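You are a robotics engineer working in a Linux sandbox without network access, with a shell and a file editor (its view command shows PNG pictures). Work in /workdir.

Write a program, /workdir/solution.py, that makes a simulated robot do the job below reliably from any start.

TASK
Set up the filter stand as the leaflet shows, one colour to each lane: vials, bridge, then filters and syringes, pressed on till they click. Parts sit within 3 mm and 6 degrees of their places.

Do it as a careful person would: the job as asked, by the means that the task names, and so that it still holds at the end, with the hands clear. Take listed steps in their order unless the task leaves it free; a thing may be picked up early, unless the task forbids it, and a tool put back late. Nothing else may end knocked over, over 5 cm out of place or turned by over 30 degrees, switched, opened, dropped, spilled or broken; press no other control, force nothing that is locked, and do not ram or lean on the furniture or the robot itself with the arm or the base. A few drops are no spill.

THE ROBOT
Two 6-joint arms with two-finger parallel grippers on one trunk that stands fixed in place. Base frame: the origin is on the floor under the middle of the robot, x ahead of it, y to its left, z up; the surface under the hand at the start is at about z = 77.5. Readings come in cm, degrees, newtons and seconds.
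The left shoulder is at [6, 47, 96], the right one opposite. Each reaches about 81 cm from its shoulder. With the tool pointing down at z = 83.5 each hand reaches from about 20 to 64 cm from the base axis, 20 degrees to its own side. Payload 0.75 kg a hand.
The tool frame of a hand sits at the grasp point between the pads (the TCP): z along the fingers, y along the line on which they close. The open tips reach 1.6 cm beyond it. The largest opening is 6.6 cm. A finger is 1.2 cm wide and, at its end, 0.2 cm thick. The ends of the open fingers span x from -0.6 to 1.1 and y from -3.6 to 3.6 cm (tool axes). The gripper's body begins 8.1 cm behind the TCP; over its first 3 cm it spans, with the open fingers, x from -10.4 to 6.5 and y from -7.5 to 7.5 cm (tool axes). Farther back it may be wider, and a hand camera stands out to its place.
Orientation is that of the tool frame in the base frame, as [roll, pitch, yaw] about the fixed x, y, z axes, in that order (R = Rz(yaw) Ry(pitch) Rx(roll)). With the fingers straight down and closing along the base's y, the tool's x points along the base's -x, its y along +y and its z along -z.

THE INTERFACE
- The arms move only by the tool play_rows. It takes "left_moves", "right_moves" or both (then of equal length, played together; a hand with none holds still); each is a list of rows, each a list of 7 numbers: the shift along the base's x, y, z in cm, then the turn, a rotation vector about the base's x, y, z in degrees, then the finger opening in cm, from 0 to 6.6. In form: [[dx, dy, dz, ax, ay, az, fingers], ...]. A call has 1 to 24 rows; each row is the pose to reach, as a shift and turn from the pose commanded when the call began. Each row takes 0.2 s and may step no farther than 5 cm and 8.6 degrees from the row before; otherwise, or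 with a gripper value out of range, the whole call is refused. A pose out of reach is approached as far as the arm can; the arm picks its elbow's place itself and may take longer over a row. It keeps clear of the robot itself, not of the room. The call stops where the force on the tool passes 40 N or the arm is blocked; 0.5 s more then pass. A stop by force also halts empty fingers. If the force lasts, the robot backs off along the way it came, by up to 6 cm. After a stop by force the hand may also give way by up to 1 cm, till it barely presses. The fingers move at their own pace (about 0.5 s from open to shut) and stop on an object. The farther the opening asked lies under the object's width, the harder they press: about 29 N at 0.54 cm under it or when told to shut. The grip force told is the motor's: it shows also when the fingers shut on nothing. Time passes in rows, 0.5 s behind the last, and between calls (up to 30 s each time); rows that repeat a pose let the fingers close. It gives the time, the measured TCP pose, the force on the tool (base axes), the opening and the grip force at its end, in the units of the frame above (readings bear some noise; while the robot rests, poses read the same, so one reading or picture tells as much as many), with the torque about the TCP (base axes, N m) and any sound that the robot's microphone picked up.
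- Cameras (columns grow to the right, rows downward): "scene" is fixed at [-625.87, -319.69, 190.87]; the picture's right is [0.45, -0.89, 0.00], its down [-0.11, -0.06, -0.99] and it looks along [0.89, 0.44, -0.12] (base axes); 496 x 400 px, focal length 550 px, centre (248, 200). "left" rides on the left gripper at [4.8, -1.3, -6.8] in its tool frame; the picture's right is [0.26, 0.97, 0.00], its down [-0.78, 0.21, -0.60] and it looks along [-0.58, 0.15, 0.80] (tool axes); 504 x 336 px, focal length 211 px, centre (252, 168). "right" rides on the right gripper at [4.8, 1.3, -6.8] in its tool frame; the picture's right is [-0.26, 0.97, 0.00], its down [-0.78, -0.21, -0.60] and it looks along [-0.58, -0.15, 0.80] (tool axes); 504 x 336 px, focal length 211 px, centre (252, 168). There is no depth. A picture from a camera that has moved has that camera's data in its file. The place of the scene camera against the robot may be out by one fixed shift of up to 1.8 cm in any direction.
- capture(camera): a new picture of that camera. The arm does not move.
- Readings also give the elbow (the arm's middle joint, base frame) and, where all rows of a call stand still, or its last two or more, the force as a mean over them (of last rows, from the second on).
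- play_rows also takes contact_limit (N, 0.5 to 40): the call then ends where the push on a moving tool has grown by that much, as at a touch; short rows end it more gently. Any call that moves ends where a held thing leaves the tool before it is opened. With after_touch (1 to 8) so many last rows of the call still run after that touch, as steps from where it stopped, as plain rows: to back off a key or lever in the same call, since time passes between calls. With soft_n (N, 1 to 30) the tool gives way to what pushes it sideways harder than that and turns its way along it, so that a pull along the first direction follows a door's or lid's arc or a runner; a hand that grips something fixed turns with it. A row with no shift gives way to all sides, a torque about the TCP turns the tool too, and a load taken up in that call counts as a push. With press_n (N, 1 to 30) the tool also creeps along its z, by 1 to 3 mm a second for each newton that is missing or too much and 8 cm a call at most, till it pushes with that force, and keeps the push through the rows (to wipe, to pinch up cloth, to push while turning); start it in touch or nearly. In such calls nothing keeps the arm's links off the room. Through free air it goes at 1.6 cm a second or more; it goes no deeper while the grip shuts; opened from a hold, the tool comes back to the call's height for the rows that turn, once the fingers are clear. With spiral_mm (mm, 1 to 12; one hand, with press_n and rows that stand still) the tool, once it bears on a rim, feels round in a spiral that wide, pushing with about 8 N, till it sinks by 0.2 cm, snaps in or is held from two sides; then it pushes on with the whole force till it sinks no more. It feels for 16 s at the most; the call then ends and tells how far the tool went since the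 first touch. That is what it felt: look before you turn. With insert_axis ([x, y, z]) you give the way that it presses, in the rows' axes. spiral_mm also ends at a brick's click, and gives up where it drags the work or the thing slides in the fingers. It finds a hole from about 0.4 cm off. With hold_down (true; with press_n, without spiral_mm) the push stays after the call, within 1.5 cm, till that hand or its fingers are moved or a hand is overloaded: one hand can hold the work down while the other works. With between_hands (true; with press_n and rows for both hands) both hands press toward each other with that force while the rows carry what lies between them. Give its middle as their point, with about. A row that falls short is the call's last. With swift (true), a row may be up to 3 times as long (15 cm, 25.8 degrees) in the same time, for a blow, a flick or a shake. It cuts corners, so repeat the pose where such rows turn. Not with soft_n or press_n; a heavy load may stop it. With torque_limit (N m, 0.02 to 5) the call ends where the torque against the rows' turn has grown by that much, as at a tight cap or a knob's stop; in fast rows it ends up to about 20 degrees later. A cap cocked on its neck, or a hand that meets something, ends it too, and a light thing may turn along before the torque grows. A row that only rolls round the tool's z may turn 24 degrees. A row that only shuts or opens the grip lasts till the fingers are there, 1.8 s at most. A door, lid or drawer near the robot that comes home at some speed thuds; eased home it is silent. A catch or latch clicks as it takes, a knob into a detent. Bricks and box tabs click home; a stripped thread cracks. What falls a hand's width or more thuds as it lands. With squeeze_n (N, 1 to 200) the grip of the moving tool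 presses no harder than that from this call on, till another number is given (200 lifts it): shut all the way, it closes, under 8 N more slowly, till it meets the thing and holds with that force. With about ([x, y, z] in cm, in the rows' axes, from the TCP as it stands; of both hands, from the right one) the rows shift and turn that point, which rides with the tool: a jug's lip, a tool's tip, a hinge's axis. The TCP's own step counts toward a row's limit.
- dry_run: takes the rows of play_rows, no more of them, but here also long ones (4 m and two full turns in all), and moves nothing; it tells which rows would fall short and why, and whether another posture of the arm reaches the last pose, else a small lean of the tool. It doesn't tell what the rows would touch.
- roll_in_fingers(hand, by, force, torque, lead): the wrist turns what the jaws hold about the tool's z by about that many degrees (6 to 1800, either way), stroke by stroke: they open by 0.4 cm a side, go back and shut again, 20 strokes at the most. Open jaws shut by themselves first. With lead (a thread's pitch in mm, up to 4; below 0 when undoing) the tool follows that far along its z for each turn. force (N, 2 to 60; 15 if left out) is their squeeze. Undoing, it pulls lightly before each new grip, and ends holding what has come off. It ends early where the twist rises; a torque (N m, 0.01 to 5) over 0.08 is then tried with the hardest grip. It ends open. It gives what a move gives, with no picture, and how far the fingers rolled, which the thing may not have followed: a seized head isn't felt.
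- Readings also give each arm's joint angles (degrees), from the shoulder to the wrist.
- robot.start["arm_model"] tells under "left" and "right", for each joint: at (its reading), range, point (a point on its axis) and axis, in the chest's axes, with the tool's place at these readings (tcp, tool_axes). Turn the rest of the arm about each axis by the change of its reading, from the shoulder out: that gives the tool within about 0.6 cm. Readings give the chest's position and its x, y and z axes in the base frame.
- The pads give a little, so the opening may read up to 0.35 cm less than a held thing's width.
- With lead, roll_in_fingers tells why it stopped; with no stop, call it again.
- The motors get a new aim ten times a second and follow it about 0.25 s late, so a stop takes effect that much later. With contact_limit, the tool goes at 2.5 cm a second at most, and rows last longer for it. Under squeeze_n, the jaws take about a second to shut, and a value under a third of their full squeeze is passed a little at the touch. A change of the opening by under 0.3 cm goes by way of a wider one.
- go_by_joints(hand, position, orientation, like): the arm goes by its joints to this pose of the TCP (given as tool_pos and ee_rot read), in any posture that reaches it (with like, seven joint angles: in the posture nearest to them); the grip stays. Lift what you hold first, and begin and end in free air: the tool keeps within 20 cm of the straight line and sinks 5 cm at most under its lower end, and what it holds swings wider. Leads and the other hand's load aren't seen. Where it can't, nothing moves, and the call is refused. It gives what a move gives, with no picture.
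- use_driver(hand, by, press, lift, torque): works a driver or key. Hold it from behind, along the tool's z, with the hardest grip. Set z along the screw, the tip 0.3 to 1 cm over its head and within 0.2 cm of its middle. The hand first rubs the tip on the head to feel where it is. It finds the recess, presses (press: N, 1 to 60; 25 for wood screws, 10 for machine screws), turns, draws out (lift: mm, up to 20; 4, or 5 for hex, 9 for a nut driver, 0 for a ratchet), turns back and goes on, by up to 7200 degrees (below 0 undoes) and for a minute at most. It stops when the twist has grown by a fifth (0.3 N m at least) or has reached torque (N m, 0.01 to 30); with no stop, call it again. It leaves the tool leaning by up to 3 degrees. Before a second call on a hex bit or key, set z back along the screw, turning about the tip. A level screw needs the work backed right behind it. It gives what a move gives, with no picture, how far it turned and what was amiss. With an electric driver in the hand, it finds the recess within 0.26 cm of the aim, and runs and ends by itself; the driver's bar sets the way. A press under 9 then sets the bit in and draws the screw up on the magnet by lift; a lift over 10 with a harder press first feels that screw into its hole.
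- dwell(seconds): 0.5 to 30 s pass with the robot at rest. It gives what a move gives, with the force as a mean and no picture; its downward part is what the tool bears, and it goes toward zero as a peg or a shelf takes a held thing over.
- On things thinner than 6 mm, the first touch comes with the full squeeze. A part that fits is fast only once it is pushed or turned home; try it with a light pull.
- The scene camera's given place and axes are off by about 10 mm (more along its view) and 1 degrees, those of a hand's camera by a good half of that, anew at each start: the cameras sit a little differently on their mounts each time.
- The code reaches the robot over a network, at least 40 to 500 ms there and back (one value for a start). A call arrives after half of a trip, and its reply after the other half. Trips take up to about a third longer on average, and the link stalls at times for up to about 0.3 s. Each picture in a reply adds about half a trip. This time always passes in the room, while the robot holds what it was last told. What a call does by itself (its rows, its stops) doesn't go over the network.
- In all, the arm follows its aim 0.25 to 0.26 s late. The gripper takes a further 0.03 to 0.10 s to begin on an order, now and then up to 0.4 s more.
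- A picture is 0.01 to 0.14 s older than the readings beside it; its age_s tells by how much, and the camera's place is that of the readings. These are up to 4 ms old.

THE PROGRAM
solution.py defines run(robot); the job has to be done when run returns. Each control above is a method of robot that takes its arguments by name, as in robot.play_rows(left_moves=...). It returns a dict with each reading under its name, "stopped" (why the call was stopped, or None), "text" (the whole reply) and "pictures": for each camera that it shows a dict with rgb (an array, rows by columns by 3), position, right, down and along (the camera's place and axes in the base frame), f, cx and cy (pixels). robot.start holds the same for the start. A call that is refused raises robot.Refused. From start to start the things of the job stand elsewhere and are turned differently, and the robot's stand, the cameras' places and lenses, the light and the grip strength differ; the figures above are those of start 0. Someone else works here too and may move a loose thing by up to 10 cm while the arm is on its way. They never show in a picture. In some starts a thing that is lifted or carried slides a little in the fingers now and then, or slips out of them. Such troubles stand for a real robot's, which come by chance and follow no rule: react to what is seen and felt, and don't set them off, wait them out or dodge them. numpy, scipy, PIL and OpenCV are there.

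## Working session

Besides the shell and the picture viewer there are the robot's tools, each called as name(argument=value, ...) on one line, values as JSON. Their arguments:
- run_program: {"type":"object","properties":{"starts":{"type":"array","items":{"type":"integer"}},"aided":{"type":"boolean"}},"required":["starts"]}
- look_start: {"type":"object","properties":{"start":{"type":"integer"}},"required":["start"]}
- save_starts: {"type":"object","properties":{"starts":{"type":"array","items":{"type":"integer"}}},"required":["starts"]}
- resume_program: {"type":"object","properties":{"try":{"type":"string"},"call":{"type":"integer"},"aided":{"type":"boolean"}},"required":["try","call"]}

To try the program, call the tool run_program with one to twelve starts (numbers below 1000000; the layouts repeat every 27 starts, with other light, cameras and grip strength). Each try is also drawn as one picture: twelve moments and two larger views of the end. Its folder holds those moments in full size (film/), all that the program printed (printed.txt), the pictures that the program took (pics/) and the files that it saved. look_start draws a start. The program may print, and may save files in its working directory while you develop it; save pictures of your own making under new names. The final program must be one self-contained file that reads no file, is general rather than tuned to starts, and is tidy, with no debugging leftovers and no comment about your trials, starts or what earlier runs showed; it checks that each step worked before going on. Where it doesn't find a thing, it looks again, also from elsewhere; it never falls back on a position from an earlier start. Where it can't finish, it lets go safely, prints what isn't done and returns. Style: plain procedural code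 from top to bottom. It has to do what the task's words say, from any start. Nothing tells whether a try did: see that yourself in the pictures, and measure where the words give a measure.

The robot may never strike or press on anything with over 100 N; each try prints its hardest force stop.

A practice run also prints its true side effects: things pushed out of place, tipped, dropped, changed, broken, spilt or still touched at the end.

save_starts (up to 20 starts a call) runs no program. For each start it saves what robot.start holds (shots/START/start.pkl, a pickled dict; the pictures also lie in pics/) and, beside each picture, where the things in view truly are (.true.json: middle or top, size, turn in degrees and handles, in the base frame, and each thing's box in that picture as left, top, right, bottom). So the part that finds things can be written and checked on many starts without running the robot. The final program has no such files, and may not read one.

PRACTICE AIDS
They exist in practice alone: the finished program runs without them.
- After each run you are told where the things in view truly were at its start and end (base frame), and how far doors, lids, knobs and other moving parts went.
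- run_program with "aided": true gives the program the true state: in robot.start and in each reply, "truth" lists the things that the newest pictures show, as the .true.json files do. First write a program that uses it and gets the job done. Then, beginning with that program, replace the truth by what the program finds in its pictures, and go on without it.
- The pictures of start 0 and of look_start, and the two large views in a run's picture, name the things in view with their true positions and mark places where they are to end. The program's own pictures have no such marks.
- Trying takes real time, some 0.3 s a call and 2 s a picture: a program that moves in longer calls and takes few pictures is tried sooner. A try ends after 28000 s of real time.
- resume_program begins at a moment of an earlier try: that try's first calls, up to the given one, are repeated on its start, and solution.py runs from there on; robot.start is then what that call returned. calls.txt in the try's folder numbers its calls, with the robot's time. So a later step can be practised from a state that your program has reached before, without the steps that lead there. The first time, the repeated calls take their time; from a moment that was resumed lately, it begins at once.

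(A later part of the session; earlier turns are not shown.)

```bash
cd /workdir && cat src/f_plan.py
```

```text
# ---------------------------------------------------------------- keeping clear of things

OTHER = {'left': 'right', 'right': 'left'}
BODY = [box(4, 7.5, -11.1, -8.1), box(1.85, 3.5, -11, -6.2, 5.35), box(3.7, 4, -14, -9, -6.7), box(5, 5, -24, -11)]
BODY_POINTS = cloud(BODY)[::4]
LIMB = 5.5
MARGINS = np.array([5, 1, 5, 5, 5, 5])
HOME = (21, 31, 108, -40, 4)


def view_pose(h, view):
    x, y, z, az, tilt = view
    return np.array([x, y * SIDE[h], z], float), tool_rot(az * SIDE[h], tilt)


def placed(points, pose):
    return points @ pose[1].T + pose[0]


def placed_planes(planes, pose):
    normals = planes[:, :3] @ pose[1].T
    return np.c_[normals, planes[:, 3] - normals @ pose[0]]


def backed(pose, back, up, aside=0.0):
    """A jaw pose drawn back along the fingers, raised and shifted along the closing line."""
    return pose[0] + pose[1] @ [0, aside, -back] + up * UP, pose[1]


def surroundings(h, skip=None, other=None):
    """What a hand has to keep clear of. The other hand is where it is, or at the pose and opening given."""
    things = [(where(name), THINGS[name]['kind']) for name in known() if root(name) != h and name != skip]
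    pose, opening = other or (jaw(OTHER[h]), ARMS[OTHER[h]]['opening'])
    links = chain(OTHER[h], joints(OTHER[h], *pose))[2]
    limbs = np.concatenate([np.linspace(a, b, 12) for a, b in (links[1:3], links[2:4])])
    points = np.concatenate([placed(CLOUDS[kind], at) for at, kind in things]
                            + [placed(solid[3], pose) for solid in BODY + fingers(opening, 9.6)] + [limbs])
    boxes = [placed_planes(solid[0], at) for at, kind in things for solid in SOLIDS[kind] if len(solid[0]) == 6]
    far = max(placed(CLOUDS[THINGS[name]['kind']], where(name))[:, 0].max() for name in known() if name != 'monitor')
    return dict(points=points, radii=np.r_[np.zeros(len(points) - len(limbs)), np.full(len(limbs), LIMB)],
                boxes=np.array(boxes).reshape(-1, 6, 4), far=max(far, 58), costs={})


def outfit(opening, load=None):
    """The fingers, and the thing that they carry, as solids and points in the jaw frame."""
    solids = fingers(opening, 9.6)
    planes, points = [solid[0] for solid in solids], [finger_corners(opening, s, back) for s in (-1, 1) for back in (0, 3, 6)]
    if load is not None:
        pose, kind = THINGS[load]['pose'], THINGS[load]['kind']
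        planes += [placed_planes(solid[0], pose) for solid in SOLIDS[kind]]
        points += [placed(CLOUDS[kind][::3], pose)]
    return planes, np.concatenate(points)


def gaps(h, pose, worn, scene):
    """Room left beside the hand and under it (cm). Body and forearm count double, as they are less well known."""
    local = (scene['points'] - pose[0]) @ pose[1]
    near = abs(local + [0, 0, 3]).max(1) < 24
    local, radii = local[near], scene['radii'][near]
    beside = [((local @ planes[:, :3].T + planes[:, 3]).max(1) - radii).min(initial=9) for planes in [s[0] for s in BODY] + worn[0]]
    elbow, wrist = chain(h, joints(h, *pose))[2][2:4]
    offsets, along = scene['points'] - elbow, wrist - elbow
    offsets = offsets - np.clip(offsets @ along / FORE ** 2, 0, 1)[:, None] * along
    limb = (np.sqrt((offsets ** 2).sum(1)) - scene['radii']).min() - LIMB
    P = placed(np.r_[BODY_POINTS, worn[1]], pose)
    under = np.minimum(P[:, 2] - TABLE, (scene['boxes'][..., :3] @ P.T + scene['boxes'][..., 3:]).max(1).min(0, initial=9))
    body = under[:len(BODY_POINTS)].min(), (scene['far'] + 3 + .3 * (P[:, 2] - TABLE) - P[:, 0]).min()
    return min((min(limb, *beside[:len(BODY)], *body) - .3) / 2, *beside[len(BODY):]), under[len(BODY_POINTS):].min()


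def strain(h, pose):
    """How awkward the arm's posture is at a jaw pose; infinite where the pose is out of reach."""
    cal = ARMS[h]['cal']
    true = joints(h, pose[0] - cal[12:15], pose[1])
    q = true - cal[:6] - cal[6:12] * loads(h, true)
    if min(true[2], q[2]) < 20 or q[4] < 15 or (q < LIMITS[:, 0] + MARGINS).any() or (q > LIMITS[:, 1] - MARGINS).any():
        return np.inf
    excess = np.maximum(0, [(q[1] - 60) / 3, (48 - true[2]) / 10, (32 - q[4]) / 10, (q[4] - 105) / 10,
                            (abs(q[5]) - 140) / 15, (abs(q[3]) - 100) / 25])
    return float(excess @ excess + (q[3] / 70) ** 2)


# ---------------------------------------------------------------- choosing holds and ways

# z: height of the grip on the thing; depth: how far behind that the TCP stays; width: what the shut fingers read;
# wide and loose: openings to take it and to let go; up: rise while drawing back; lift: rise till it is free
GRIPS = {
    'vial': dict(z=4.3, depth=.3, width=2.4, wide=4.8, loose=3.7, up=2, lift=3, tilts=(35, 20, 46, 5, 55, 63)),
    'bridge': dict(z=2.4, depth=.1, width=3.17, wide=5.2, loose=4.6, up=2, lift=4, tilts=(20, 5, 28, -12, 38, -28, 46, -38)),
    'filter': dict(z=2.0, depth=.6, width=3.16, wide=4.3, loose=4.1, up=2, lift=3, tilts=(25, 36, 12, 45, 51, 57)),
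    'syringe': dict(z=5.7, depth=.3, width=1.54, wide=3.6, loose=3.2, up=0, lift=5.5, tilts=(50, 59, 42, 68, 79)),
}
WORST, DETOUR = 50.0, 9.0


def hold_pose(kind, tilt, x=0.0, az=0.0):
    """The jaws in the frame of the thing that they hold."""
    R = tool_rot(az, tilt)
    return np.array([x, 0, GRIPS[kind]['z'] + .07 * max(0, tilt - 63)]) - R @ [.25, 0, GRIPS[kind]['depth']], R


def all_holds(kind):
    """The ways to hold a thing, the best first, each with its cost."""
    tilts = list(enumerate(GRIPS[kind]['tilts']))
    if kind != 'bridge':
        return [(.4 * k + max(0, tilt - 60) / 4, hold_pose(kind, tilt)) for k, tilt in tilts]
    options = [(.3 * k + (x / 3.2) ** 2, hold_pose(kind, tilt, x, az)) for k, tilt in tilts
               for x in (0, -3, 3, -6, 6, -9.3, 9.3) for az in (0, 180)]
    return sorted(((cost, hold) for cost, hold in options
                   if all((((CLOUDS[kind] - hold[0]) @ hold[1]) @ s[0][:, :3].T + s[0][:, 3]).max(1).min() > .6 for s in BODY)),
                  key=lambda option: option[0])


HOLDS = {kind: all_holds(kind) for kind in GRIPS}
# The freedom in taking or seating a thing, with its cost: round parts may be turned, the bridge may lean a little
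TWISTS = {kind: [(0, rz(angle)) for angle in range(-180, 180, 8)] for kind in GRIPS}
TWISTS['bridge'] = [(1.5 * abs(angle), turn([angle, 0, 0])) for angle in (0, -1.5, 1.5, -3, 3)]


def applied(pose, twist, hold):
    return compose((pose[0], pose[1] @ twist), hold)


def best_twist(h, kind, pose, hold, opening, scene):
    """The cheapest way to come with a hold to a thing at this pose, grip or let go there, and leave: cost, twist."""
    key = kind, opening, np.r_[pose[0], pose[1].ravel(), hold[0], hold[1].ravel()].tobytes()
    if key not in scene['costs']:
        grip, worn, options, best = GRIPS[kind], outfit(opening), [], (np.inf, None)
        stops = (0, .5), (0, grip['lift']), (4, grip['up']), (2, grip['up'] / 2)
        for cost, twist in TWISTS[kind]:
            poses = [backed(applied(pose, twist, hold), *stop) for stop in stops]
            if strain(h, poses[0]) < WORST:
                options.append((cost + max(strain(h, at) for at in poses[:3]), twist, poses))
        for cost, twist, poses in sorted(options, key=lambda option: option[0]):
            least, total = np.full(2, 9.0), cost
            for at in poses:
                if total < best[0]:
                    least = np.minimum(least, gaps(h, at, worn, scene))
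                    total = cost + 8 * (np.maximum(0, [1.3, .45] - least) ** 2).sum() if least.min() > .12 else np.inf
            if total < best[0]:
                best = total, twist
        scene['costs'][key] = best
    return scene['costs'][key]


def plan_carry(kind, start, goal, scenes, limit):
    """The best way to carry a thing from one pose to another: cost, hand, twist for taking it, hold."""
    best = limit, None, None, None
    for cost, hold in HOLDS[kind]:
        for h in ARMS:
            there = best_twist(h, kind, goal, hold, GRIPS[kind]['loose'], scenes[h])[0] if cost < best[0] else np.inf
            if cost + there < best[0]:
                here, twist = best_twist(h, kind, start, hold, GRIPS[kind]['wide'], scenes[h])
                if cost + there + here < best[0]:
                    best = cost + there + here, h, twist, hold
    return best


def seat(name):
    """Where a part belongs: what it sits on, its pose on that, and how far under the mouth that lies."""
    kind, colour = THINGS[name]['kind'], THINGS[name]['colour']
    if kind == 'bridge':
        return 'stand', (7.1 * UP, EYE), 3.0
    if kind == 'syringe':
        return COLOURS[colour] + ' filter', (2.13 * UP, EYE), .67
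    if kind == 'filter':
        return 'bridge', (np.array([LANES[colour], 0, 2.85]), EYE), .75
    return 'stand', (np.array([LANES[colour], 0, .65]), EYE), 1.25


def seat_pose(place):
    return compose(where(place[0]), place[1])


def spare_seats(name):
    """Where a part may wait for another hand or hold: an empty hole of its block, or bare table."""
    kind = THINGS[name]['kind']
    others = [other for other in known() if other != name]
    if kind + ' block' in THINGS:
        places = [(kind + ' block', (np.array([x, 0, REST[kind]]), EYE), 1.0 if kind == 'filter' else 3.0) for x in SLOTS]
        return [place for place in places if place[0] in others
                and all(norm(where(other)[0] - seat_pose(place)[0]) > 2 for other in known([kind]))]
    taken = cKDTree(np.concatenate([placed(CLOUDS[THINGS[other]['kind']], where(other)) for other in others if root(other) not in ARMS])[:, :2])
    feet, middle = CLOUDS[kind][CLOUDS[kind][:, 2] < .1], (where(name)[0] + seat_pose(seat(name))[0]) / 2
    places = []
    for cell in np.argwhere(np.ones_like(BARE[::4, ::4])) * 4:
        for yaw in range(0, 360, 30) if kind == 'bridge' else [0]:
            pose = np.r_[cell + BARE_CORNER, TABLE], rz(yaw)
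            cells = (placed(feet, pose)[:, :2] - BARE_CORNER).round().astype(int)
            if (cells >= 0).all() and (cells < BARE.shape).all() and BARE[tuple(cells.T)].all():
                room = taken.query(placed(CLOUDS[kind][::5], pose)[:, :2])[0].min()
                if room > 2.5:
                    places.append((norm(pose[0] - middle) + 40 / room, pose))
    return [(None, pose, 0.0) for _, pose in sorted(places, key=lambda place: place[0])]


def plan_route(name):
    """The next carry on a part's best route to its seat: the route's cost, hand, twist, hold, and the seat to go to."""
    kind, start, goal = THINGS[name]['kind'], where(name), seat_pose(seat(name))
    scenes = {h: surroundings(h, name, (view_pose(OTHER[h], HOME), 6.6)) for h in ARMS}
    best = *plan_carry(kind, start, goal, scenes, WORST), seat(name)
    if best[0] > DETOUR + 5 and plan_carry(kind, start, start, scenes, 2 * WORST)[1] and plan_carry(kind, goal, goal, scenes, 2 * WORST)[1]:
        tried = 0
        for place in spare_seats(name):
            second = plan_carry(kind, seat_pose(place), goal, scenes, best[0] - DETOUR)
            first = plan_carry(kind, start, seat_pose(place), scenes, best[0] - DETOUR - second[0])
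            if first[1] and second[1]:
                best = DETOUR + first[0] + second[0], *first[1:], place
            tried += best[1] is not None
            if tried > (60 if kind == 'bridge' else 6):
                break
    return best


def best_order(names):
    """An order of fitting these parts in which none stands in the way of another."""
    queue, seen = [(0.0, [])], set()
    while len(queue[0][1]) < len(names):
        cost, order = heapq.heappop(queue)
        if frozenset(order) not in seen:
            seen.add(frozenset(order))
            real = {name: THINGS[name] for name in order}
            THINGS.update({name: dict(THINGS[name], on=seat(name)[0], pose=seat(name)[1]) for name in order})
            for name in set(names) - set(order):
                heapq.heappush(queue, (cost + plan_route(name)[0] - 5, order + [name]))
            THINGS.update(real)
    return queue[0][1]


def room_along(h, stops, worn, scene, ends):
    """By how much a way through these joint readings keeps the room wanted, and the least room on it."""
    path = [q for a, b in zip(stops, stops[1:]) for q in between(h, a, b, 2.5, 8)]
    poses = [true_pose(h, q, ARMS[h]['cal']) for q in stops[:1] + path]
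    run = np.cumsum([max(norm(gap[:3]), norm(gap[3:]) / 6) for gap in map(pose_gap, poses, poses[1:])])
    room = np.array([min(gaps(h, pose, worn, scene)) for pose in poses[1:]])
    wanted = np.minimum(2, np.minimum(.7 * ends[0] + .12 * (run - 4).clip(0), .7 * ends[1] + .12 * (run[-1] - run - 4).clip(0)))
    return (room - wanted).min(), room.min() - min(.2, *ends)


def find_way(h, goal):
    """Joint readings at which to stop on a clear way to the goal: lifted by the shoulder, or by way of home."""
    arm = ARMS[h]
    worn, scene = outfit(max(arm['opening'], arm['grip']), carried(h)), surroundings(h)
    start, home = arm['q'], aim(h, *view_pose(h, HOME), arm['cal'])
    ends = [min(gaps(h, true_pose(h, q, arm['cal']), worn, scene)) for q in (start, goal)]

    def lifted(q, rise):
        reach = norm((chain(h, q)[0] - shoulder(h))[:2])
        return [q - [0, min(35, np.degrees(rise / reach)), 0, 0, 0, 0]] if rise else []
    best = -np.inf, None
    rises = sorted(((a, b) for a in (0, 5, 11, 19) for b in (0, 5, 11, 19)), key=sum)
    for middle in ([], [home]):
        for a, b in rises:
            stops = [start] + lifted(start, a) + middle + lifted(goal, b) + [goal]
            margin, room = room_along(h, stops, worn, scene, ends)
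            if margin >= 0:
                return stops
            if room >= 0 and margin > best[0]:
                best = margin, stops
    return best[1] if ends[1] > 0 else None


def carried(h):
    return next((name for name in known() if THINGS[name]['on'] == h), None)


def travel(h, pose):
    arm = ARMS[h]
    if not arm['exact']:
        synchronise(h)
    stops = find_way(h, aim(h, *pose, arm['cal'])) if np.isfinite(strain(h, pose)) else None
    return stops is not None and follow(h, eased(h, stops))


def eased(h, stops):
    path = []
    for a, b in zip(stops, stops[1:]):
        n = 1 + int(np.ceil(1.3 * len(between(h, a, b, 4.5, 8))))
        t = np.arange(1, n + 1) / n
        path += [a + (b - a) * v for v in t - .11 * np.sin(2 * np.pi * t)]
    return path
```

```bash
cd /workdir && cat src/c_fit.py src/d_move.py
```

```text
# ---------------------------------------------------------------- fitting shapes to pictures

EDGE_BIAS = .15


def project(Y, lens):
    return Y[:, :2] / np.maximum(Y[:, 2:], .3) * lens[0] + lens[1:]


def in_picture(u, depth, margin=4):
    return (depth > 1) & (u[:, 0] > margin) & (u[:, 0] < 503 - margin) & (u[:, 1] > margin) & (u[:, 1] < 335 - margin)


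def edge_normals(edges, t, R, lens):
    P, T, I = (v @ R.T for v in edges[:3])
    P = P + t
    u = project(P, lens)
    along, inward = project(P + .01 * T, lens) - u, project(P + .01 * I, lens) - u
    n = np.c_[along[:, 1], -along[:, 0]]
    n /= np.linalg.norm(n, axis=1, keepdims=True) + 1e-12
    return P, u, n * -np.sign((n * inward).sum(1))[:, None]


def peak(values, weights):
    """Where each row has its weighted maximum, between the samples, and how high that is."""
    j = np.argmax((values * weights)[:, 1:-1], 1) + 1
    k = np.arange(len(j))
    a, b, c = values[k, j - 1], values[k, j], values[k, j + 1]
    return j + np.clip(.5 * (a - c) / np.minimum(a - 2 * b + c, -1e-6), -1, 1), np.where((b >= a) & (b >= c), b, 0)


def edge_offsets(img, u, n, channel, width):
    """How far out along each normal the feature's edge lies (px), by its colour and by its light, and its strength."""
    s = np.arange(-width - 3, width + 3.01, .5)
    at = (u[:, None] + n[:, None] * s[None, :, None]).astype(np.float32)
    across = np.c_[-n[:, 1], n[:, 0]].astype(np.float32)
    profile = sum(cv2.remap(img, at[..., 0] + k * across[:, :1], at[..., 1] + k * across[:, 1:], cv2.INTER_CUBIC,
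                            borderMode=cv2.BORDER_REPLICATE) for k in (-.7, 0, .7)) / 3
    coded, linear = (v[:, :-4] + 2 * v[:, 1:-3] - 2 * v[:, 3:-1] - v[:, 4:] for v in (profile / 4, profile ** 2))
    s = s[2:-2]
    drop = np.einsum('nsk,nk->ns', coded, CHANNELS[channel])
    j, strength = peak(drop, np.exp(-.5 * (s / (width + .5)) ** 2) * (abs(s) <= width + .01))
    near = abs(np.arange(len(s)) - j[:, None]) <= 2.5
    step = (linear * near[..., None]).sum(1)
    exact, height = peak(np.einsum('nsk,nk->ns', linear, step), near)
    return s[0] + .5 * j, s[0] + .5 * np.where(height > 0, exact, j), strength


def pose_gap(a, b):
    """The shift (cm) and turn (degrees) from pose a to pose b, in a's axes."""
    return np.r_[(b[0] - a[0]) @ a[1], np.degrees(cv2.Rodrigues(a[1].T @ b[1])[0].ravel())]


def nudge(a, d):
    return a[0] + a[1] @ d[:3], a[1] @ turn(d[3:])


def compose(a, b):
    return a[0] + a[1] @ b[0], a[1] @ b[1]


def invert(a):
    return -a[0] @ a[1], a[1].T


def carry(b):
    """How a nudge of a pose shows in the pose b that rides on it."""
    A = np.zeros((6, 6))
    A[:3, :3] = A[3:, 3:] = b[1].T
    A[:3, 3:] = b[1].T @ np.radians(np.cross(EYE, b[0]).T)
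    return A


def edge_slopes(edges, rel, lens):
    """Where edge samples show, their outward normals, and how far a nudge of the pose moves them out (px)."""
    P, u, n = edge_normals(edges, *rel, lens)
    z = np.maximum(P[:, 2:], .3)
    g = (np.c_[n, -(n * P[:, :2]).sum(1, keepdims=True) / z] * lens[0] / z) @ rel[1]
    return u, n, np.c_[g, np.radians(np.cross(edges[0], g))], in_picture(u, P[:, 2])


def fit(pic, edges_at, rel, cov, width, prior=None):
    """Moves the pose rel (thing in camera) till the edges lie on the picture's. Gives None if too little shows."""
    prior = rel if prior is None else prior
    firm = np.linalg.inv(cov)
    widths = np.r_[np.geomspace(width, 1.5, int(2.5 + 2.5 * np.log(width))), 1.5]
    for step, width in enumerate(widths):
        if step in (0, len(widths) // 2):
            edges = edges_at(rel)
            if len(edges[0]) < 12:
                return None
        u, n, J, seen = edge_slopes(edges, rel, pic['lens'])
        rough, off, strength = edge_offsets(pic['img'], u, n, edges[3], width)
        w = (seen & (strength > 4)) / (1 + (off / (.3 * width)) ** 2) ** 2 / max(.45, .3 * width) ** 2
        J = np.c_[J, edges[3][:, None] == np.arange(6)]
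        A, b = J.T @ (J * w[:, None]), J.T @ (w * off)
        bias = A[:6, 6:] / (np.diag(A)[6:] + EDGE_BIAS ** -2)
        info, pull = A[:6, :6] - bias @ A[6:, :6], b[:6] - bias @ b[6:]
        last = rel
        rel = nudge(rel, np.linalg.solve(info + firm, pull - firm @ pose_gap(prior, rel)))
    if seen.sum() < 12:
        return None
    good = seen & (strength > 4) & (abs(rough) < max(1, .05 * pic['lens'][0] / norm(rel[0])))
    tinted = seen & (edges[3] < BRIGHT)
    return dict(rel=rel, at=last, info=info, pull=pull, count=int(good.sum()), share=good.sum() / seen.sum(),
                tinted=int(tinted.sum()), match=good[tinted if tinted.sum() > 8 else seen].mean())


# ---------------------------------------------------------------- driving the arms

ROBOT = {}
ARMS = {'left': {}, 'right': {}}
SOUNDS = []


def read_pose(reply, h):
    return np.array(reply[h + '_tool_pos'], float), Rot.from_euler('xyz', reply[h + '_ee_rot'], degrees=True).as_matrix()


def note(reply):
    for h, arm in ARMS.items():
        arm.update(q=joints(h, *read_pose(reply, h)), opening=reply[h + '_opening'])
    SOUNDS.extend(re.findall('snap|click|pop|thud', str(reply.get('heard'))))


def jaw(h):
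    return true_pose(h, ARMS[h]['q'], ARMS[h]['cal'])


def friction(h, q):
    """How far each joint sags from its command, and the half width of the band in which it sticks."""
    p, R, points, axes = chain(h, q)
    reach = norm((p - 12 * R[:, 2] - points[0])[:2]) - 33
    low = np.array([-.2, -.1 + .02 * reach, 0, -.1, -.15, -.1])
    high = np.array([.2, 1.4 + .06 * reach, .85, .1, .25, .1])
    return (low + high) / 2, (high - low) / 2


def between(h, a, b, shift, angle):
    """Joint steps from a to b, none of which moves the tool by more than shift or angle."""
    n = max(1, int(np.ceil(abs(b - a).max() / 12)))
    while True:
        path = [a + (b - a) * k / n for k in range(n + 1)]
        poses = [chain(h, q)[:2] for q in path]
        gaps = np.array([pose_gap(u, v) for u, v in zip(poses, poses[1:])])
        worst = max(np.linalg.norm(gaps[:, :3], axis=1).max() / shift, np.linalg.norm(gaps[:, 3:], axis=1).max() / angle)
        if worst <= 1:
            return path[1:]
        n = max(n + 1, int(n * worst))


def play(h, commands):
    """Plays joint commands as rows. Gives False if the arm was stopped on its way."""
    arm = ARMS[h]
    path = [q for a, b in zip([arm['command']] + commands, commands) for q in between(h, a, b, 4.8, 8.3)]
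    for i in range(0, len(path), 24):
        p0, R0 = chain(h, arm['command'])[:2]
        poses = [chain(h, q)[:2] for q in path[i:i + 24]]
        rows = [[float(v) for v in (*(p - p0), *unturn(R @ R0.T), arm['grip'])] for p, R in poses]
        reply = ROBOT['it'].play_rows(**{h + '_moves': rows})
        note(reply)
        arm['command'] = path[i:i + 24][-1]
        if reply['stopped'] or 'out of reach' in reply['text'] or norm(read_pose(reply, h)[0] - poses[-1][0]) > 9:
            arm.update(command=arm['q'].copy(), lead=np.zeros(6), exact=False)
            return False
    return True


def follow(h, path):
    """Takes the arm through these joint readings, commanding ahead by sag and friction."""
    arm = ARMS[h]
    commands = []
    for last, q in zip([arm['q']] + path, path):
        arm['lead'] = np.clip(arm['lead'] + (q - last) / .06, -1, 1)
        sag, band = friction(h, q)
        commands.append(q - sag + arm['lead'] * band)
    return play(h, commands + commands[-1:])


def straight(h, start, goal, step):
    """Joint readings along the straight line between two poses of the jaws."""
    gap = pose_gap(start, goal)
    n = int(np.ceil(max(norm(gap[:3]) / step, norm(gap[3:]) / 5, .1)))
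    return [aim(h, *nudge(start, gap * k / n), ARMS[h]['cal']) for k in range(1, n + 1)]


def glide(h, goal, step=1.5):
    return follow(h, straight(h, jaw(h), goal, step))


def synchronise(h):
    """Makes the commanded pose known again, which it isn't at the start or after a stop."""
    arm = ARMS[h]
    q = arm['q'] - friction(h, arm['q'])[0]
    p, R = chain(h, q)[:2]
    try:
        reply = ROBOT['it'].go_by_joints(hand=h, position=p.tolist(), like=np.insert(q, 2, 0).tolist(),
                                         orientation=Rot.from_matrix(R).as_euler('xyz', degrees=True).tolist())
    except ROBOT['it'].Refused:
        return
    note(reply)
    arm.update(command=q, lead=np.zeros(6), exact=not reply['stopped'])


def inch(h, dq, rows=2):
    """A small step of single joints from the last command; the others rest amid their friction."""
    arm = ARMS[h]
    lead = np.where(abs(dq) > .02, np.sign(dq), 0)
    start = arm['command'] + (lead - arm['lead']) * friction(h, arm['q'])[1] * [.8, .85, .58, .8, .8, .8]
    arm['lead'] = lead
    return play(h, [start + dq * k / rows for k in range(1, rows + 1)] + [start + dq])


def levers(h, point):
    """How far a point that rides with the tool goes for a degree of each joint."""
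    p, R, points, axes = chain(h, ARMS[h]['q'])
    return np.radians(np.cross(axes, point - points)).T


def centre(h, offset, spot, tolerance):
    """Brings a point given in the jaw frame over a spot, where the shoulder alone will lower it."""
    for _ in range(5):
        p, R = jaw(h)
        point = p + R @ offset
        J = levers(h, point)
        miss = spot - point
        miss = miss[:2] - J[:2, 1] * miss[2] / J[2, 1]
        if norm(miss) < tolerance:
            return True
        A = J[:2, [0, 2]] - np.outer(J[:2, 1], J[2, [0, 2]]) / J[2, 1]
        dq = np.linalg.solve(A.T @ A + .004 * np.eye(2), A.T @ miss)
        dq = np.clip(dq * (abs(dq) * np.linalg.norm(A, axis=0) > .5 * tolerance), -.5, .5) * [.9, .75]
        if not inch(h, np.array([dq[0], 0, dq[1], 0, 0, 0])):
            break
    return False


def sink(h, depth):
    """Lowers the tool by the shoulder alone, which pushes straight down and not aside."""
    dq = depth / -levers(h, jaw(h)[0])[2, 1]
    return inch(h, np.array([0, dq, 0, 0, 0, 0]), int(np.ceil(depth / .2)))


def set_grip(h, opening):
    ARMS[h]['grip'] = opening
    inch(h, np.zeros(6), 3)
    if opening > 0 and abs(ARMS[h]['opening'] - opening) > .3:
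        inch(h, np.zeros(6), 3)
```

```bash
cd /workdir && cat src/e_world.py
```

```text
# ---------------------------------------------------------------- what is known of arms and things

PARTS = [colour + ' ' + kind for kind in ('vial', 'filter', 'syringe') for colour in COLOURS]
NAMES = ['stand', 'bridge'] + PARTS + ['filter block', 'syringe block', 'monitor']
SIZE = 2 * 27 + 6 * len(NAMES)
ORIGIN = np.zeros(3), EYE
CAL_SIGMA = np.r_[[2.5] * 6, .01, .7, .7, .5, .5, .2, .6, .6, .4, [.06] * 3, [.15] * 3]
SHAPE_SIGMA = np.array([.012, .012, .012, .06, .06, .06])
THINGS = {}
COV = np.zeros((SIZE, SIZE))


def reset_belief(states, sigma):
    COV[states] = COV[:, states] = 0
    COV[states, states] = np.diag(np.square(sigma))


def put(name, on, pose, sigma):
    """Takes a thing to be at this pose on the table (None), on another thing or in a hand."""
    THINGS[name].update(on=on, pose=pose)
    reset_belief(THINGS[name]['states'], sigma)


def known(kinds=None):
    return [name for name, thing in THINGS.items() if thing['pose'] is not None and (kinds is None or thing['kind'] in kinds)]


def where(name):
    if name is None:
        return ORIGIN
    if name in ARMS:
        return jaw(name)
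    return compose(where(THINGS[name]['on']), THINGS[name]['pose'])


def root(name):
    """The hand that carries a thing, or else the thing at the bottom of its stack."""
    return name if name in ARMS or THINGS[name]['on'] is None else root(THINGS[name]['on'])


def slope(name, q=None):
    """How the pose of a thing, or of a hand at the readings q, depends on all that is estimated."""
    H = np.zeros((6, SIZE))
    if name in ARMS:
        arm = ARMS[name]
        q = arm['q'] if q is None else q
        back = np.kron(np.eye(2), true_pose(name, q, arm['cal'])[1].T)
        J = back @ jacobian(name, q + arm['cal'][:6])
        H[:, arm['states']] = np.c_[J, J * loads(name, q), back[:, :3], np.eye(6)]
    elif name is not None:
        H = carry(THINGS[name]['pose']) @ slope(THINGS[name]['on'])
        H[:, THINGS[name]['states']] = np.eye(6)
    return H


def camera(pic):
    arm = ARMS[pic['hand']]
    return compose(true_pose(pic['hand'], pic['q'], arm['cal']), arm['camera'])


def camera_slope(pic):
    arm = ARMS[pic['hand']]
    H = carry(arm['camera']) @ slope(pic['hand'], pic['q'])
    H[:, arm['camera states']] = np.eye(6)
    return H


def relation(pic, name):
    rel = compose(invert(camera(pic)), where(name))
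    return rel, slope(name) - carry(rel) @ camera_slope(pic)


def age(pic):
    """The part of the jaws' offset that no model explains fades as the posture changes."""
    arm = ARMS[pic['hand']]
    keep = np.exp(-.02 - norm(pic['q'] - arm['last seen']) / 50)
    states = slice(arm['states'].stop - 6, arm['states'].stop)
    arm['cal'][15:] *= keep
    COV[states] *= keep
    COV[:, states] *= keep
    COV[states, states] += np.diag((1 - keep ** 2) * CAL_SIGMA[15:] ** 2)
    arm['last seen'] = pic['q']


def weigh(pic, name, found):
    """The Kalman step that a fit asks for: its change of the state and of the covariance, and how surprising it is."""
    rel, H = relation(pic, name)
    PH = COV @ H.T
    gap = pose_gap(rel, found['at'])
    if THINGS[name]['colour'] is not None:
        gap[5] = 0
    doubt = SHAPE_SIGMA + np.radians(norm(gap[3:])) * np.repeat([norm(gap[:3]), norm(gap[3:])], 3)
    damping = np.eye(6) + found['info'] @ (H @ PH + np.diag(doubt ** 2))
    force = np.linalg.solve(damping, found['pull'] + found['info'] @ gap)
    return PH @ force, PH @ np.linalg.solve(damping, found['info']) @ PH.T, force @ H @ PH @ force


def absorb(step, shrink):
    for arm in ARMS.values():
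        arm['cal'] += step[arm['states']]
        arm['camera'] = nudge(arm['camera'], step[arm['camera states']])
    for name in known():
        THINGS[name]['pose'] = nudge(THINGS[name]['pose'], step[THINGS[name]['states']])
    COV[:] -= (shrink + shrink.T) / 2


# ---------------------------------------------------------------- finding things in pictures

HUES = [(3, 18), (47, 20), (131, 35), (219, 25)]
REST = {'stand': 0, 'bridge': 0, 'vial': 0, 'filter': 1.0, 'syringe': .8}
TINT = {'vial': (D['v0'], D['vr'], 9), 'filter': (D['f0'], D['fr'], 4.5), 'syringe': (D['s0'], D['sr'], 8)}
PATCH = {'stand': (-3.2, 1.94), 'bridge': (0, 2.84)}
OPAQUE = {'vial': 1, 'syringe': 4}
BARE, BARE_CORNER = np.zeros((34, 100), bool), np.array([26, -40])


def shot_pose(shot):
    axes = np.array([shot['right'], shot['down'], shot['along']]).T
    return np.array(shot['position'], float), Rot.from_matrix(axes).as_matrix()


def picture(h, shot):
    img = np.asarray(shot['rgb'], np.float32)
    lens = np.array([shot['f'], shot['cx'] - .5, shot['cy'] - .5])
    hue, saturation, value = cv2.split(cv2.cvtColor(cv2.GaussianBlur(img, (0, 0), .7) / 255, cv2.COLOR_RGB2HSV))
    blobs = []
    for colour, (middle, width) in enumerate(HUES):
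        mask = (abs(wrap(hue - middle)) < width) & (saturation > .36) & (saturation * value > .09)
        n, labels, stats = cv2.connectedComponentsWithStats(mask.astype(np.uint8))[:3]
        for k in np.flatnonzero(stats[1:, 4] > 12) + 1:
            pixels = np.argwhere(labels == k)[:, ::-1]
            blobs.append((colour, np.c_[(pixels - lens[1:]) / lens[0], np.ones(len(pixels))]))
    screen = np.where((abs(hue - 232) < 28) & (saturation > .12) & (value < .45), 1, np.where(value < .2, 0, -1))
    q = joints(h, *compose(shot_pose(shot), invert(ARMS[h]['mount'])))
    return dict(hand=h, img=img, lens=lens, blobs=blobs, screen=screen.astype(np.int8), fingers=fingers(ARMS[h]['opening'], 7.5), q=q)


def find_fingers(h, pics):
    """Learns how the camera sits on the hand from the open fingers in its pictures."""
    arm = ARMS[h]
    mean = dict(pics[0], img=np.mean([pic['img'] for pic in pics], 0))
    grey = cv2.GaussianBlur(np.log(mean['img'].mean(2) + 10), (0, 0), 1)
    edges, rel = finger_outline(arm['opening']), invert(arm['mount'])
    P, u, n = edge_normals(edges, *rel, mean['lens'])
    across = np.arange(-1.8, 1.85, .12)
    shifts = np.array([[x, y, z] for z in np.arange(-2.7, 2.8, .3) for x in across for y in across])
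    u = project((P + shifts[:, None]).reshape(-1, 3), mean['lens']).reshape(len(shifts), -1, 2)
    outside, inside = (cv2.remap(grey, (u + k * n).astype(np.float32), None, cv2.INTER_LINEAR, borderMode=cv2.BORDER_REPLICATE)
                       for k in (3, -3))
    shift = shifts[np.clip(outside - inside, -.5, .5).mean(1).argmax()]
    cov = carry(rel) @ np.diag([.3, .3, .8, .36, .36, .36]) @ carry(rel).T
    found = fit(mean, lambda _: edges, (rel[0] + shift, rel[1]), cov, 8, rel)
    if found and found['share'] > .4:
        rel, cov = found['rel'], np.linalg.inv(found['info'] + np.linalg.inv(cov))
    arm['camera'] = invert(rel)
    arm['camera cov'] = carry(arm['camera']) @ cov @ carry(arm['camera']).T + np.diag([.02 ** 2] * 3 + [.05 ** 2] * 3)


def viewer(pic, name):
    """A function that gives the edges of a thing which nothing hides, at any pose in this picture."""
    thing, back = THINGS[name], invert(camera(pic))
    kind = thing['kind']
    others = [(compose(back, where(other)), SOLIDS[THINGS[other]['kind']]) for other in known() if other != name]

    def edges_at(rel):
        eye = invert(rel)[0]
        edges = outline(kind, thing['colour'], eye)
        P = edges[0] @ rel[1].T + rel[0]
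        keep = in_picture(project(P, pic['lens']), P[:, 2])
        if kind == 'syringe' and thing['on'] not in ARMS:
            keep &= edges[3] < BRIGHT
        keep[keep] = ~hidden(eye, edges[0][keep], SOLIDS[kind][:OPAQUE.get(kind)], -.06)
        for pose, solids in [(invert(ARMS[pic['hand']]['camera']), pic['fingers'])] + others:
            if keep.any():
                keep[keep] = ~hidden(-pose[0] @ pose[1], (P[keep] - pose[0]) @ pose[1], solids, .06)
        return [v[keep] for v in edges]
    return edges_at


def guesses(pic, name):
    """Poses at which a thing would explain coloured spots of the picture."""
    thing, (eye, axes) = THINGS[name], camera(pic)
    kind, out, spots = thing['kind'], [], []
    for colour, rays in pic['blobs']:
        rays = rays @ axes.T
        if kind in PATCH:
            ray, z, radius, area = rays.mean(0), TABLE + PATCH[kind][1], 0, 5.5
        elif colour == thing['colour']:
            ray = rays[np.argmin(rays[:, 2] / np.linalg.norm(rays, axis=1))]
            z, radius, area = TABLE + REST[kind] + TINT[kind][0], *TINT[kind][1:]
        else:
            continue
        depth = (z - eye[2]) / min(ray[2], -1e-3)
        spot = eye + depth * ray + radius * np.r_[ray[:2], 0] / norm(ray[:2])
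        if 15 < spot[0] < 85 and abs(spot[1]) < 85 and .15 < len(rays) * (depth / pic['lens'][0]) ** 2 / norm(ray) / area < 2.5:
            spots.append((colour, spot))
    if kind not in PATCH:
        return [(np.r_[spot[:2], TABLE + REST[kind]], EYE) for colour, spot in spots]
    for (i, a), (j, b) in sorted(((a, b) for a in spots for b in spots if a[0] < b[0]), key=lambda v: v[0][0] - v[1][0]):
        scale = (LANES[j] - LANES[i]) / max(norm(b - a), .1)
        R = rz(bearing(b - a))
        p = eye + ((a + b) / 2 - eye) * (scale if j - i > 1 else 1) - R @ [(LANES[i] + LANES[j]) / 2, *PATCH[kind]]
        if .75 < scale < 1.3 and all(norm(p - other[0]) > 4 or norm(R - other[1]) > .3 for other in out):
            out.append((p, R))
    return out


def convincing(found, match=.48):
    return found is not None and found['match'] > match and found['share'] > .35 and found['count'] >= 16


def looseness(name):
    """How far a thing that merely stands somewhere may be from where it is thought to be."""
    kind = THINGS[name]['kind']
    if kind in TINT:
        return np.array([5, 5, .3 if kind == 'vial' else .05, .7, .7, .01])
    return np.array([5, 5, .03, .1, .1, 20])


def candidates(pic, name, near=None):
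    """All good fits of a thing to the picture, if need be only within near cm of its last place."""
    view, H, edges_at, out = camera(pic), camera_slope(pic), viewer(pic, name), []
    for pose in guesses(pic, name):
        rel = compose(invert(view), pose)
        cov = carry(rel) @ H @ COV @ H.T @ carry(rel).T
        if near is not None and norm((pose[0] - where(name)[0])[:2]) > near + 3 * np.sqrt(cov[0, 0] + cov[1, 1]):
            continue
        level = compose(invert(view), (np.r_[pose[0][:2], TABLE + REST[THINGS[name]['kind']]], pose[1]))
        width = np.clip(pic['lens'][0] / norm(rel[0]) * (1.5 if THINGS[name]['kind'] in PATCH else .7), 3.5, 14)
        found = fit(pic, edges_at, rel, cov + np.diag(looseness(name) ** 2), width, level)
        if convincing(found, .55) and found['tinted'] >= 40:
            found.update(pose=compose(view, found['rel']), score=found['count'] * found['match'] ** 4)
            out.append(found)
    return out


def track(pic, name):
    """Refines the belief by a thing that shows where it is expected. Gives None if it can't show there at all."""
    rel, H = relation(pic, name)
    cov = H @ COV @ H.T + np.diag(SHAPE_SIGMA ** 2)
    edges_at = viewer(pic, name)
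    edges = edges_at(rel)
    if len(edges[0]) < 24:
        return None
    J = edge_slopes(edges, rel, pic['lens'])[2]
    blur = np.sqrt(np.einsum('ni,ij,nj->n', J, cov, J).max())
    found = fit(pic, edges_at, rel, cov, np.clip(2.5 * blur + 1.5, 3, pic['lens'][0] / norm(rel[0]) + 3))
    if convincing(found):
        step, shrink, surprise = weigh(pic, name, found)
        if surprise < 30:
            absorb(step, shrink)
            explain(pic, edges, found['rel'])
            return True
    return False


def explain(pic, edges, rel):
    """Takes the coloured spots that belong to a thing out of those that are still to be explained."""
    P = edges[0] @ rel[1].T + rel[0]
    for colour in range(4):
        u = (P[:, :2] / P[:, 2:])[edges[3] == colour].astype(np.float32)
        if len(u) > 2:
            rim = cv2.convexHull(u)
            pic['blobs'] = [(k, rays) for k, rays in pic['blobs']
                            if k != colour or cv2.pointPolygonTest(rim, rays[:, :2].mean(0).tolist(), False) < 0]


def refind(pic, name, near):
    """Looks for a standing thing round its last place, and takes it as moved only if nothing else explains it."""
    found = max(candidates(pic, name, near), key=lambda f: f['score'], default=None)
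    if found is None:
        return False
    if weigh(pic, name, found)[2] > 30 or (THINGS[name]['colour'] is None and abs(pose_gap(where(name), found['pose'])[5]) > 20):
        put(name, None, upright(found['pose'], name), looseness(name))
    absorb(*weigh(pic, name, found)[:2])
    return True


def upright(pose, name):
    return np.r_[pose[0][:2], TABLE + REST[THINGS[name]['kind']]], rz(bearing(pose[1][:, 0]))


def discover(name, pics):
    """Places a thing where most pictures agree on it."""
    found = [(f, pic) for pic in pics for f in candidates(pic, name)]
    support = [sum(g['score'] for g, _ in found if norm(g['pose'][0] - f['pose'][0]) < 3) + f['score'] for f, _ in found]
    if found:
        best, pic = found[int(np.argmax(support))]
        put(name, None, upright(best['pose'], name), looseness(name))
        age(pic)
        absorb(*weigh(pic, name, best)[:2])
    return bool(found)


def place_block(kind):
    """The block lies under the row of parts that stand in it."""
    spots = np.array([where(name)[0] for name in known([kind])])
    if len(spots) > 1:
        along = np.linalg.svd(spots[:, :2] - spots[:, :2].mean(0))[2][0]
        offsets = spots[:, :2] @ along
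        middle = spots[:, :2].mean(0) + along * ((offsets.min() + offsets.max()) / 2 - offsets.mean())
        put(kind + ' block', None, (np.r_[middle, TABLE], rz(bearing(along))), [.3, .3, .03, .1, .1, 2])


def place_monitor(pics):
    """Lays the monitor's screen over the dark blue in the pictures."""
    sights = []
    for pic in pics:
        if (pic['screen'] > 0).sum() > 600:
            eye, axes = camera(pic)
            cells = np.argwhere(pic['screen'][::8, ::8]) * 8
            rays = np.c_[(cells[:, ::-1] - pic['lens'][1:]) / pic['lens'][0], np.ones(len(cells))] @ axes.T
            sights.append(np.c_[np.tile(eye, (len(rays), 1)), rays, pic['screen'][tuple(cells.T)]])
    if not sights:
        return
    eyes, rays, signs = np.split(np.concatenate(sights), [3, 6], 1)
    best = 0, np.array([55.0, 0, TABLE]), -90
    for reach, step, sweep in (((24, 90), 3, range(-60, 61, 10)), ((6, 6), 1, range(-18, 19, 3)), ((2, 2), .4, range(-5, 6))):
        middle, yaw = best[1:]
        for R in [rz(yaw + angle) for angle in sweep]:
            E, V, slides = (eyes - middle) @ R, rays @ R, np.arange(-reach[1], reach[1] + .1, step)
            for y in np.arange(-reach[0], reach[0] + .1, step):
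                t = (y - E[:, 1]) / V[:, 1]
                level = (t > 0) & (abs(E[:, 2] + t * V[:, 2] - 20.5) < 12.5)
                scores = (abs((E[:, 0] + t * V[:, 0])[level] - slides[:, None]) < 15) @ signs[level, 0]
                if scores.max() > best[0]:
                    best = scores.max(), middle + R @ [slides[scores.argmax()], y, 0], bearing(R[:, 0])
    if best[0] > .4 * (signs > 0).sum():
        put('monitor', None, (best[1], rz(best[2])), np.zeros(6))


def map_table(pics):
    """Marks the square centimetres of the table that show bare in front of the fingers."""
    cells = np.argwhere(np.ones_like(BARE))
    votes = np.zeros(len(cells))
    for pic in pics:
        eye, axes = camera(pic)
        Y = (np.c_[cells + BARE_CORNER, np.full(len(cells), TABLE)] - eye) @ axes
        u = project(Y, pic['lens'])
        seen = in_picture(u, Y[:, 2]) & (u[:, 1] < 115)
        if seen.sum() > 200:
            column, row = u[seen].astype(int).T
            light = pic['img'][row, column].max(1)
            votes[seen] += np.where(light < 1.7 * np.percentile(light, 30), 1, -.6)
    BARE[:] = cv2.erode((votes > 0).reshape(BARE.shape).astype(np.uint8), np.ones((3, 3), np.uint8))


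def study(pics):
    """Finds the things in a round of pictures, and with them the errors of the arms."""
    for name in ['stand', 'bridge'] + PARTS:
        if THINGS[name]['pose'] is not None or discover(name, pics):
            for pic in sorted(pics, key=lambda pic: norm(relation(pic, name)[0][0])):
                age(pic)
                if track(pic, name) is False:
                    found = max(candidates(pic, name, 1), key=lambda f: f['score'], default=None)
                    if found and weigh(pic, name, found)[2] < 30:
                        absorb(*weigh(pic, name, found)[:2])


def begin_belief():
    for arm in ARMS.values():
        reset_belief(arm['states'], CAL_SIGMA)
        reset_belief(arm['camera states'], np.zeros(6))
        COV[arm['camera states'], arm['camera states']] = arm['camera cov']


def begin(start):
    note(start)
    for k, (h, arm) in enumerate(ARMS.items()):
        mount = compose(invert(read_pose(start, h)), shot_pose(start['pictures'][h]))
        arm.update({'command': arm['q'].copy(), 'lead': np.zeros(6), 'exact': False, 'grip': 6.6, 'cal': np.zeros(21),
                    'mount': mount, 'camera': mount, 'last seen': arm['q'],
                    'states': slice(27 * k, 27 * k + 21), 'camera states': slice(27 * k + 21, 27 * k + 27)})
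    for k, name in enumerate(NAMES):
        colour, kind = (COLOURS.index(name.split()[0]), name.split()[1]) if name in PARTS else (None, name)
        THINGS[name] = dict(kind=kind, colour=colour, pose=None, on=None, states=slice(54 + 6 * k, 60 + 6 * k))
```

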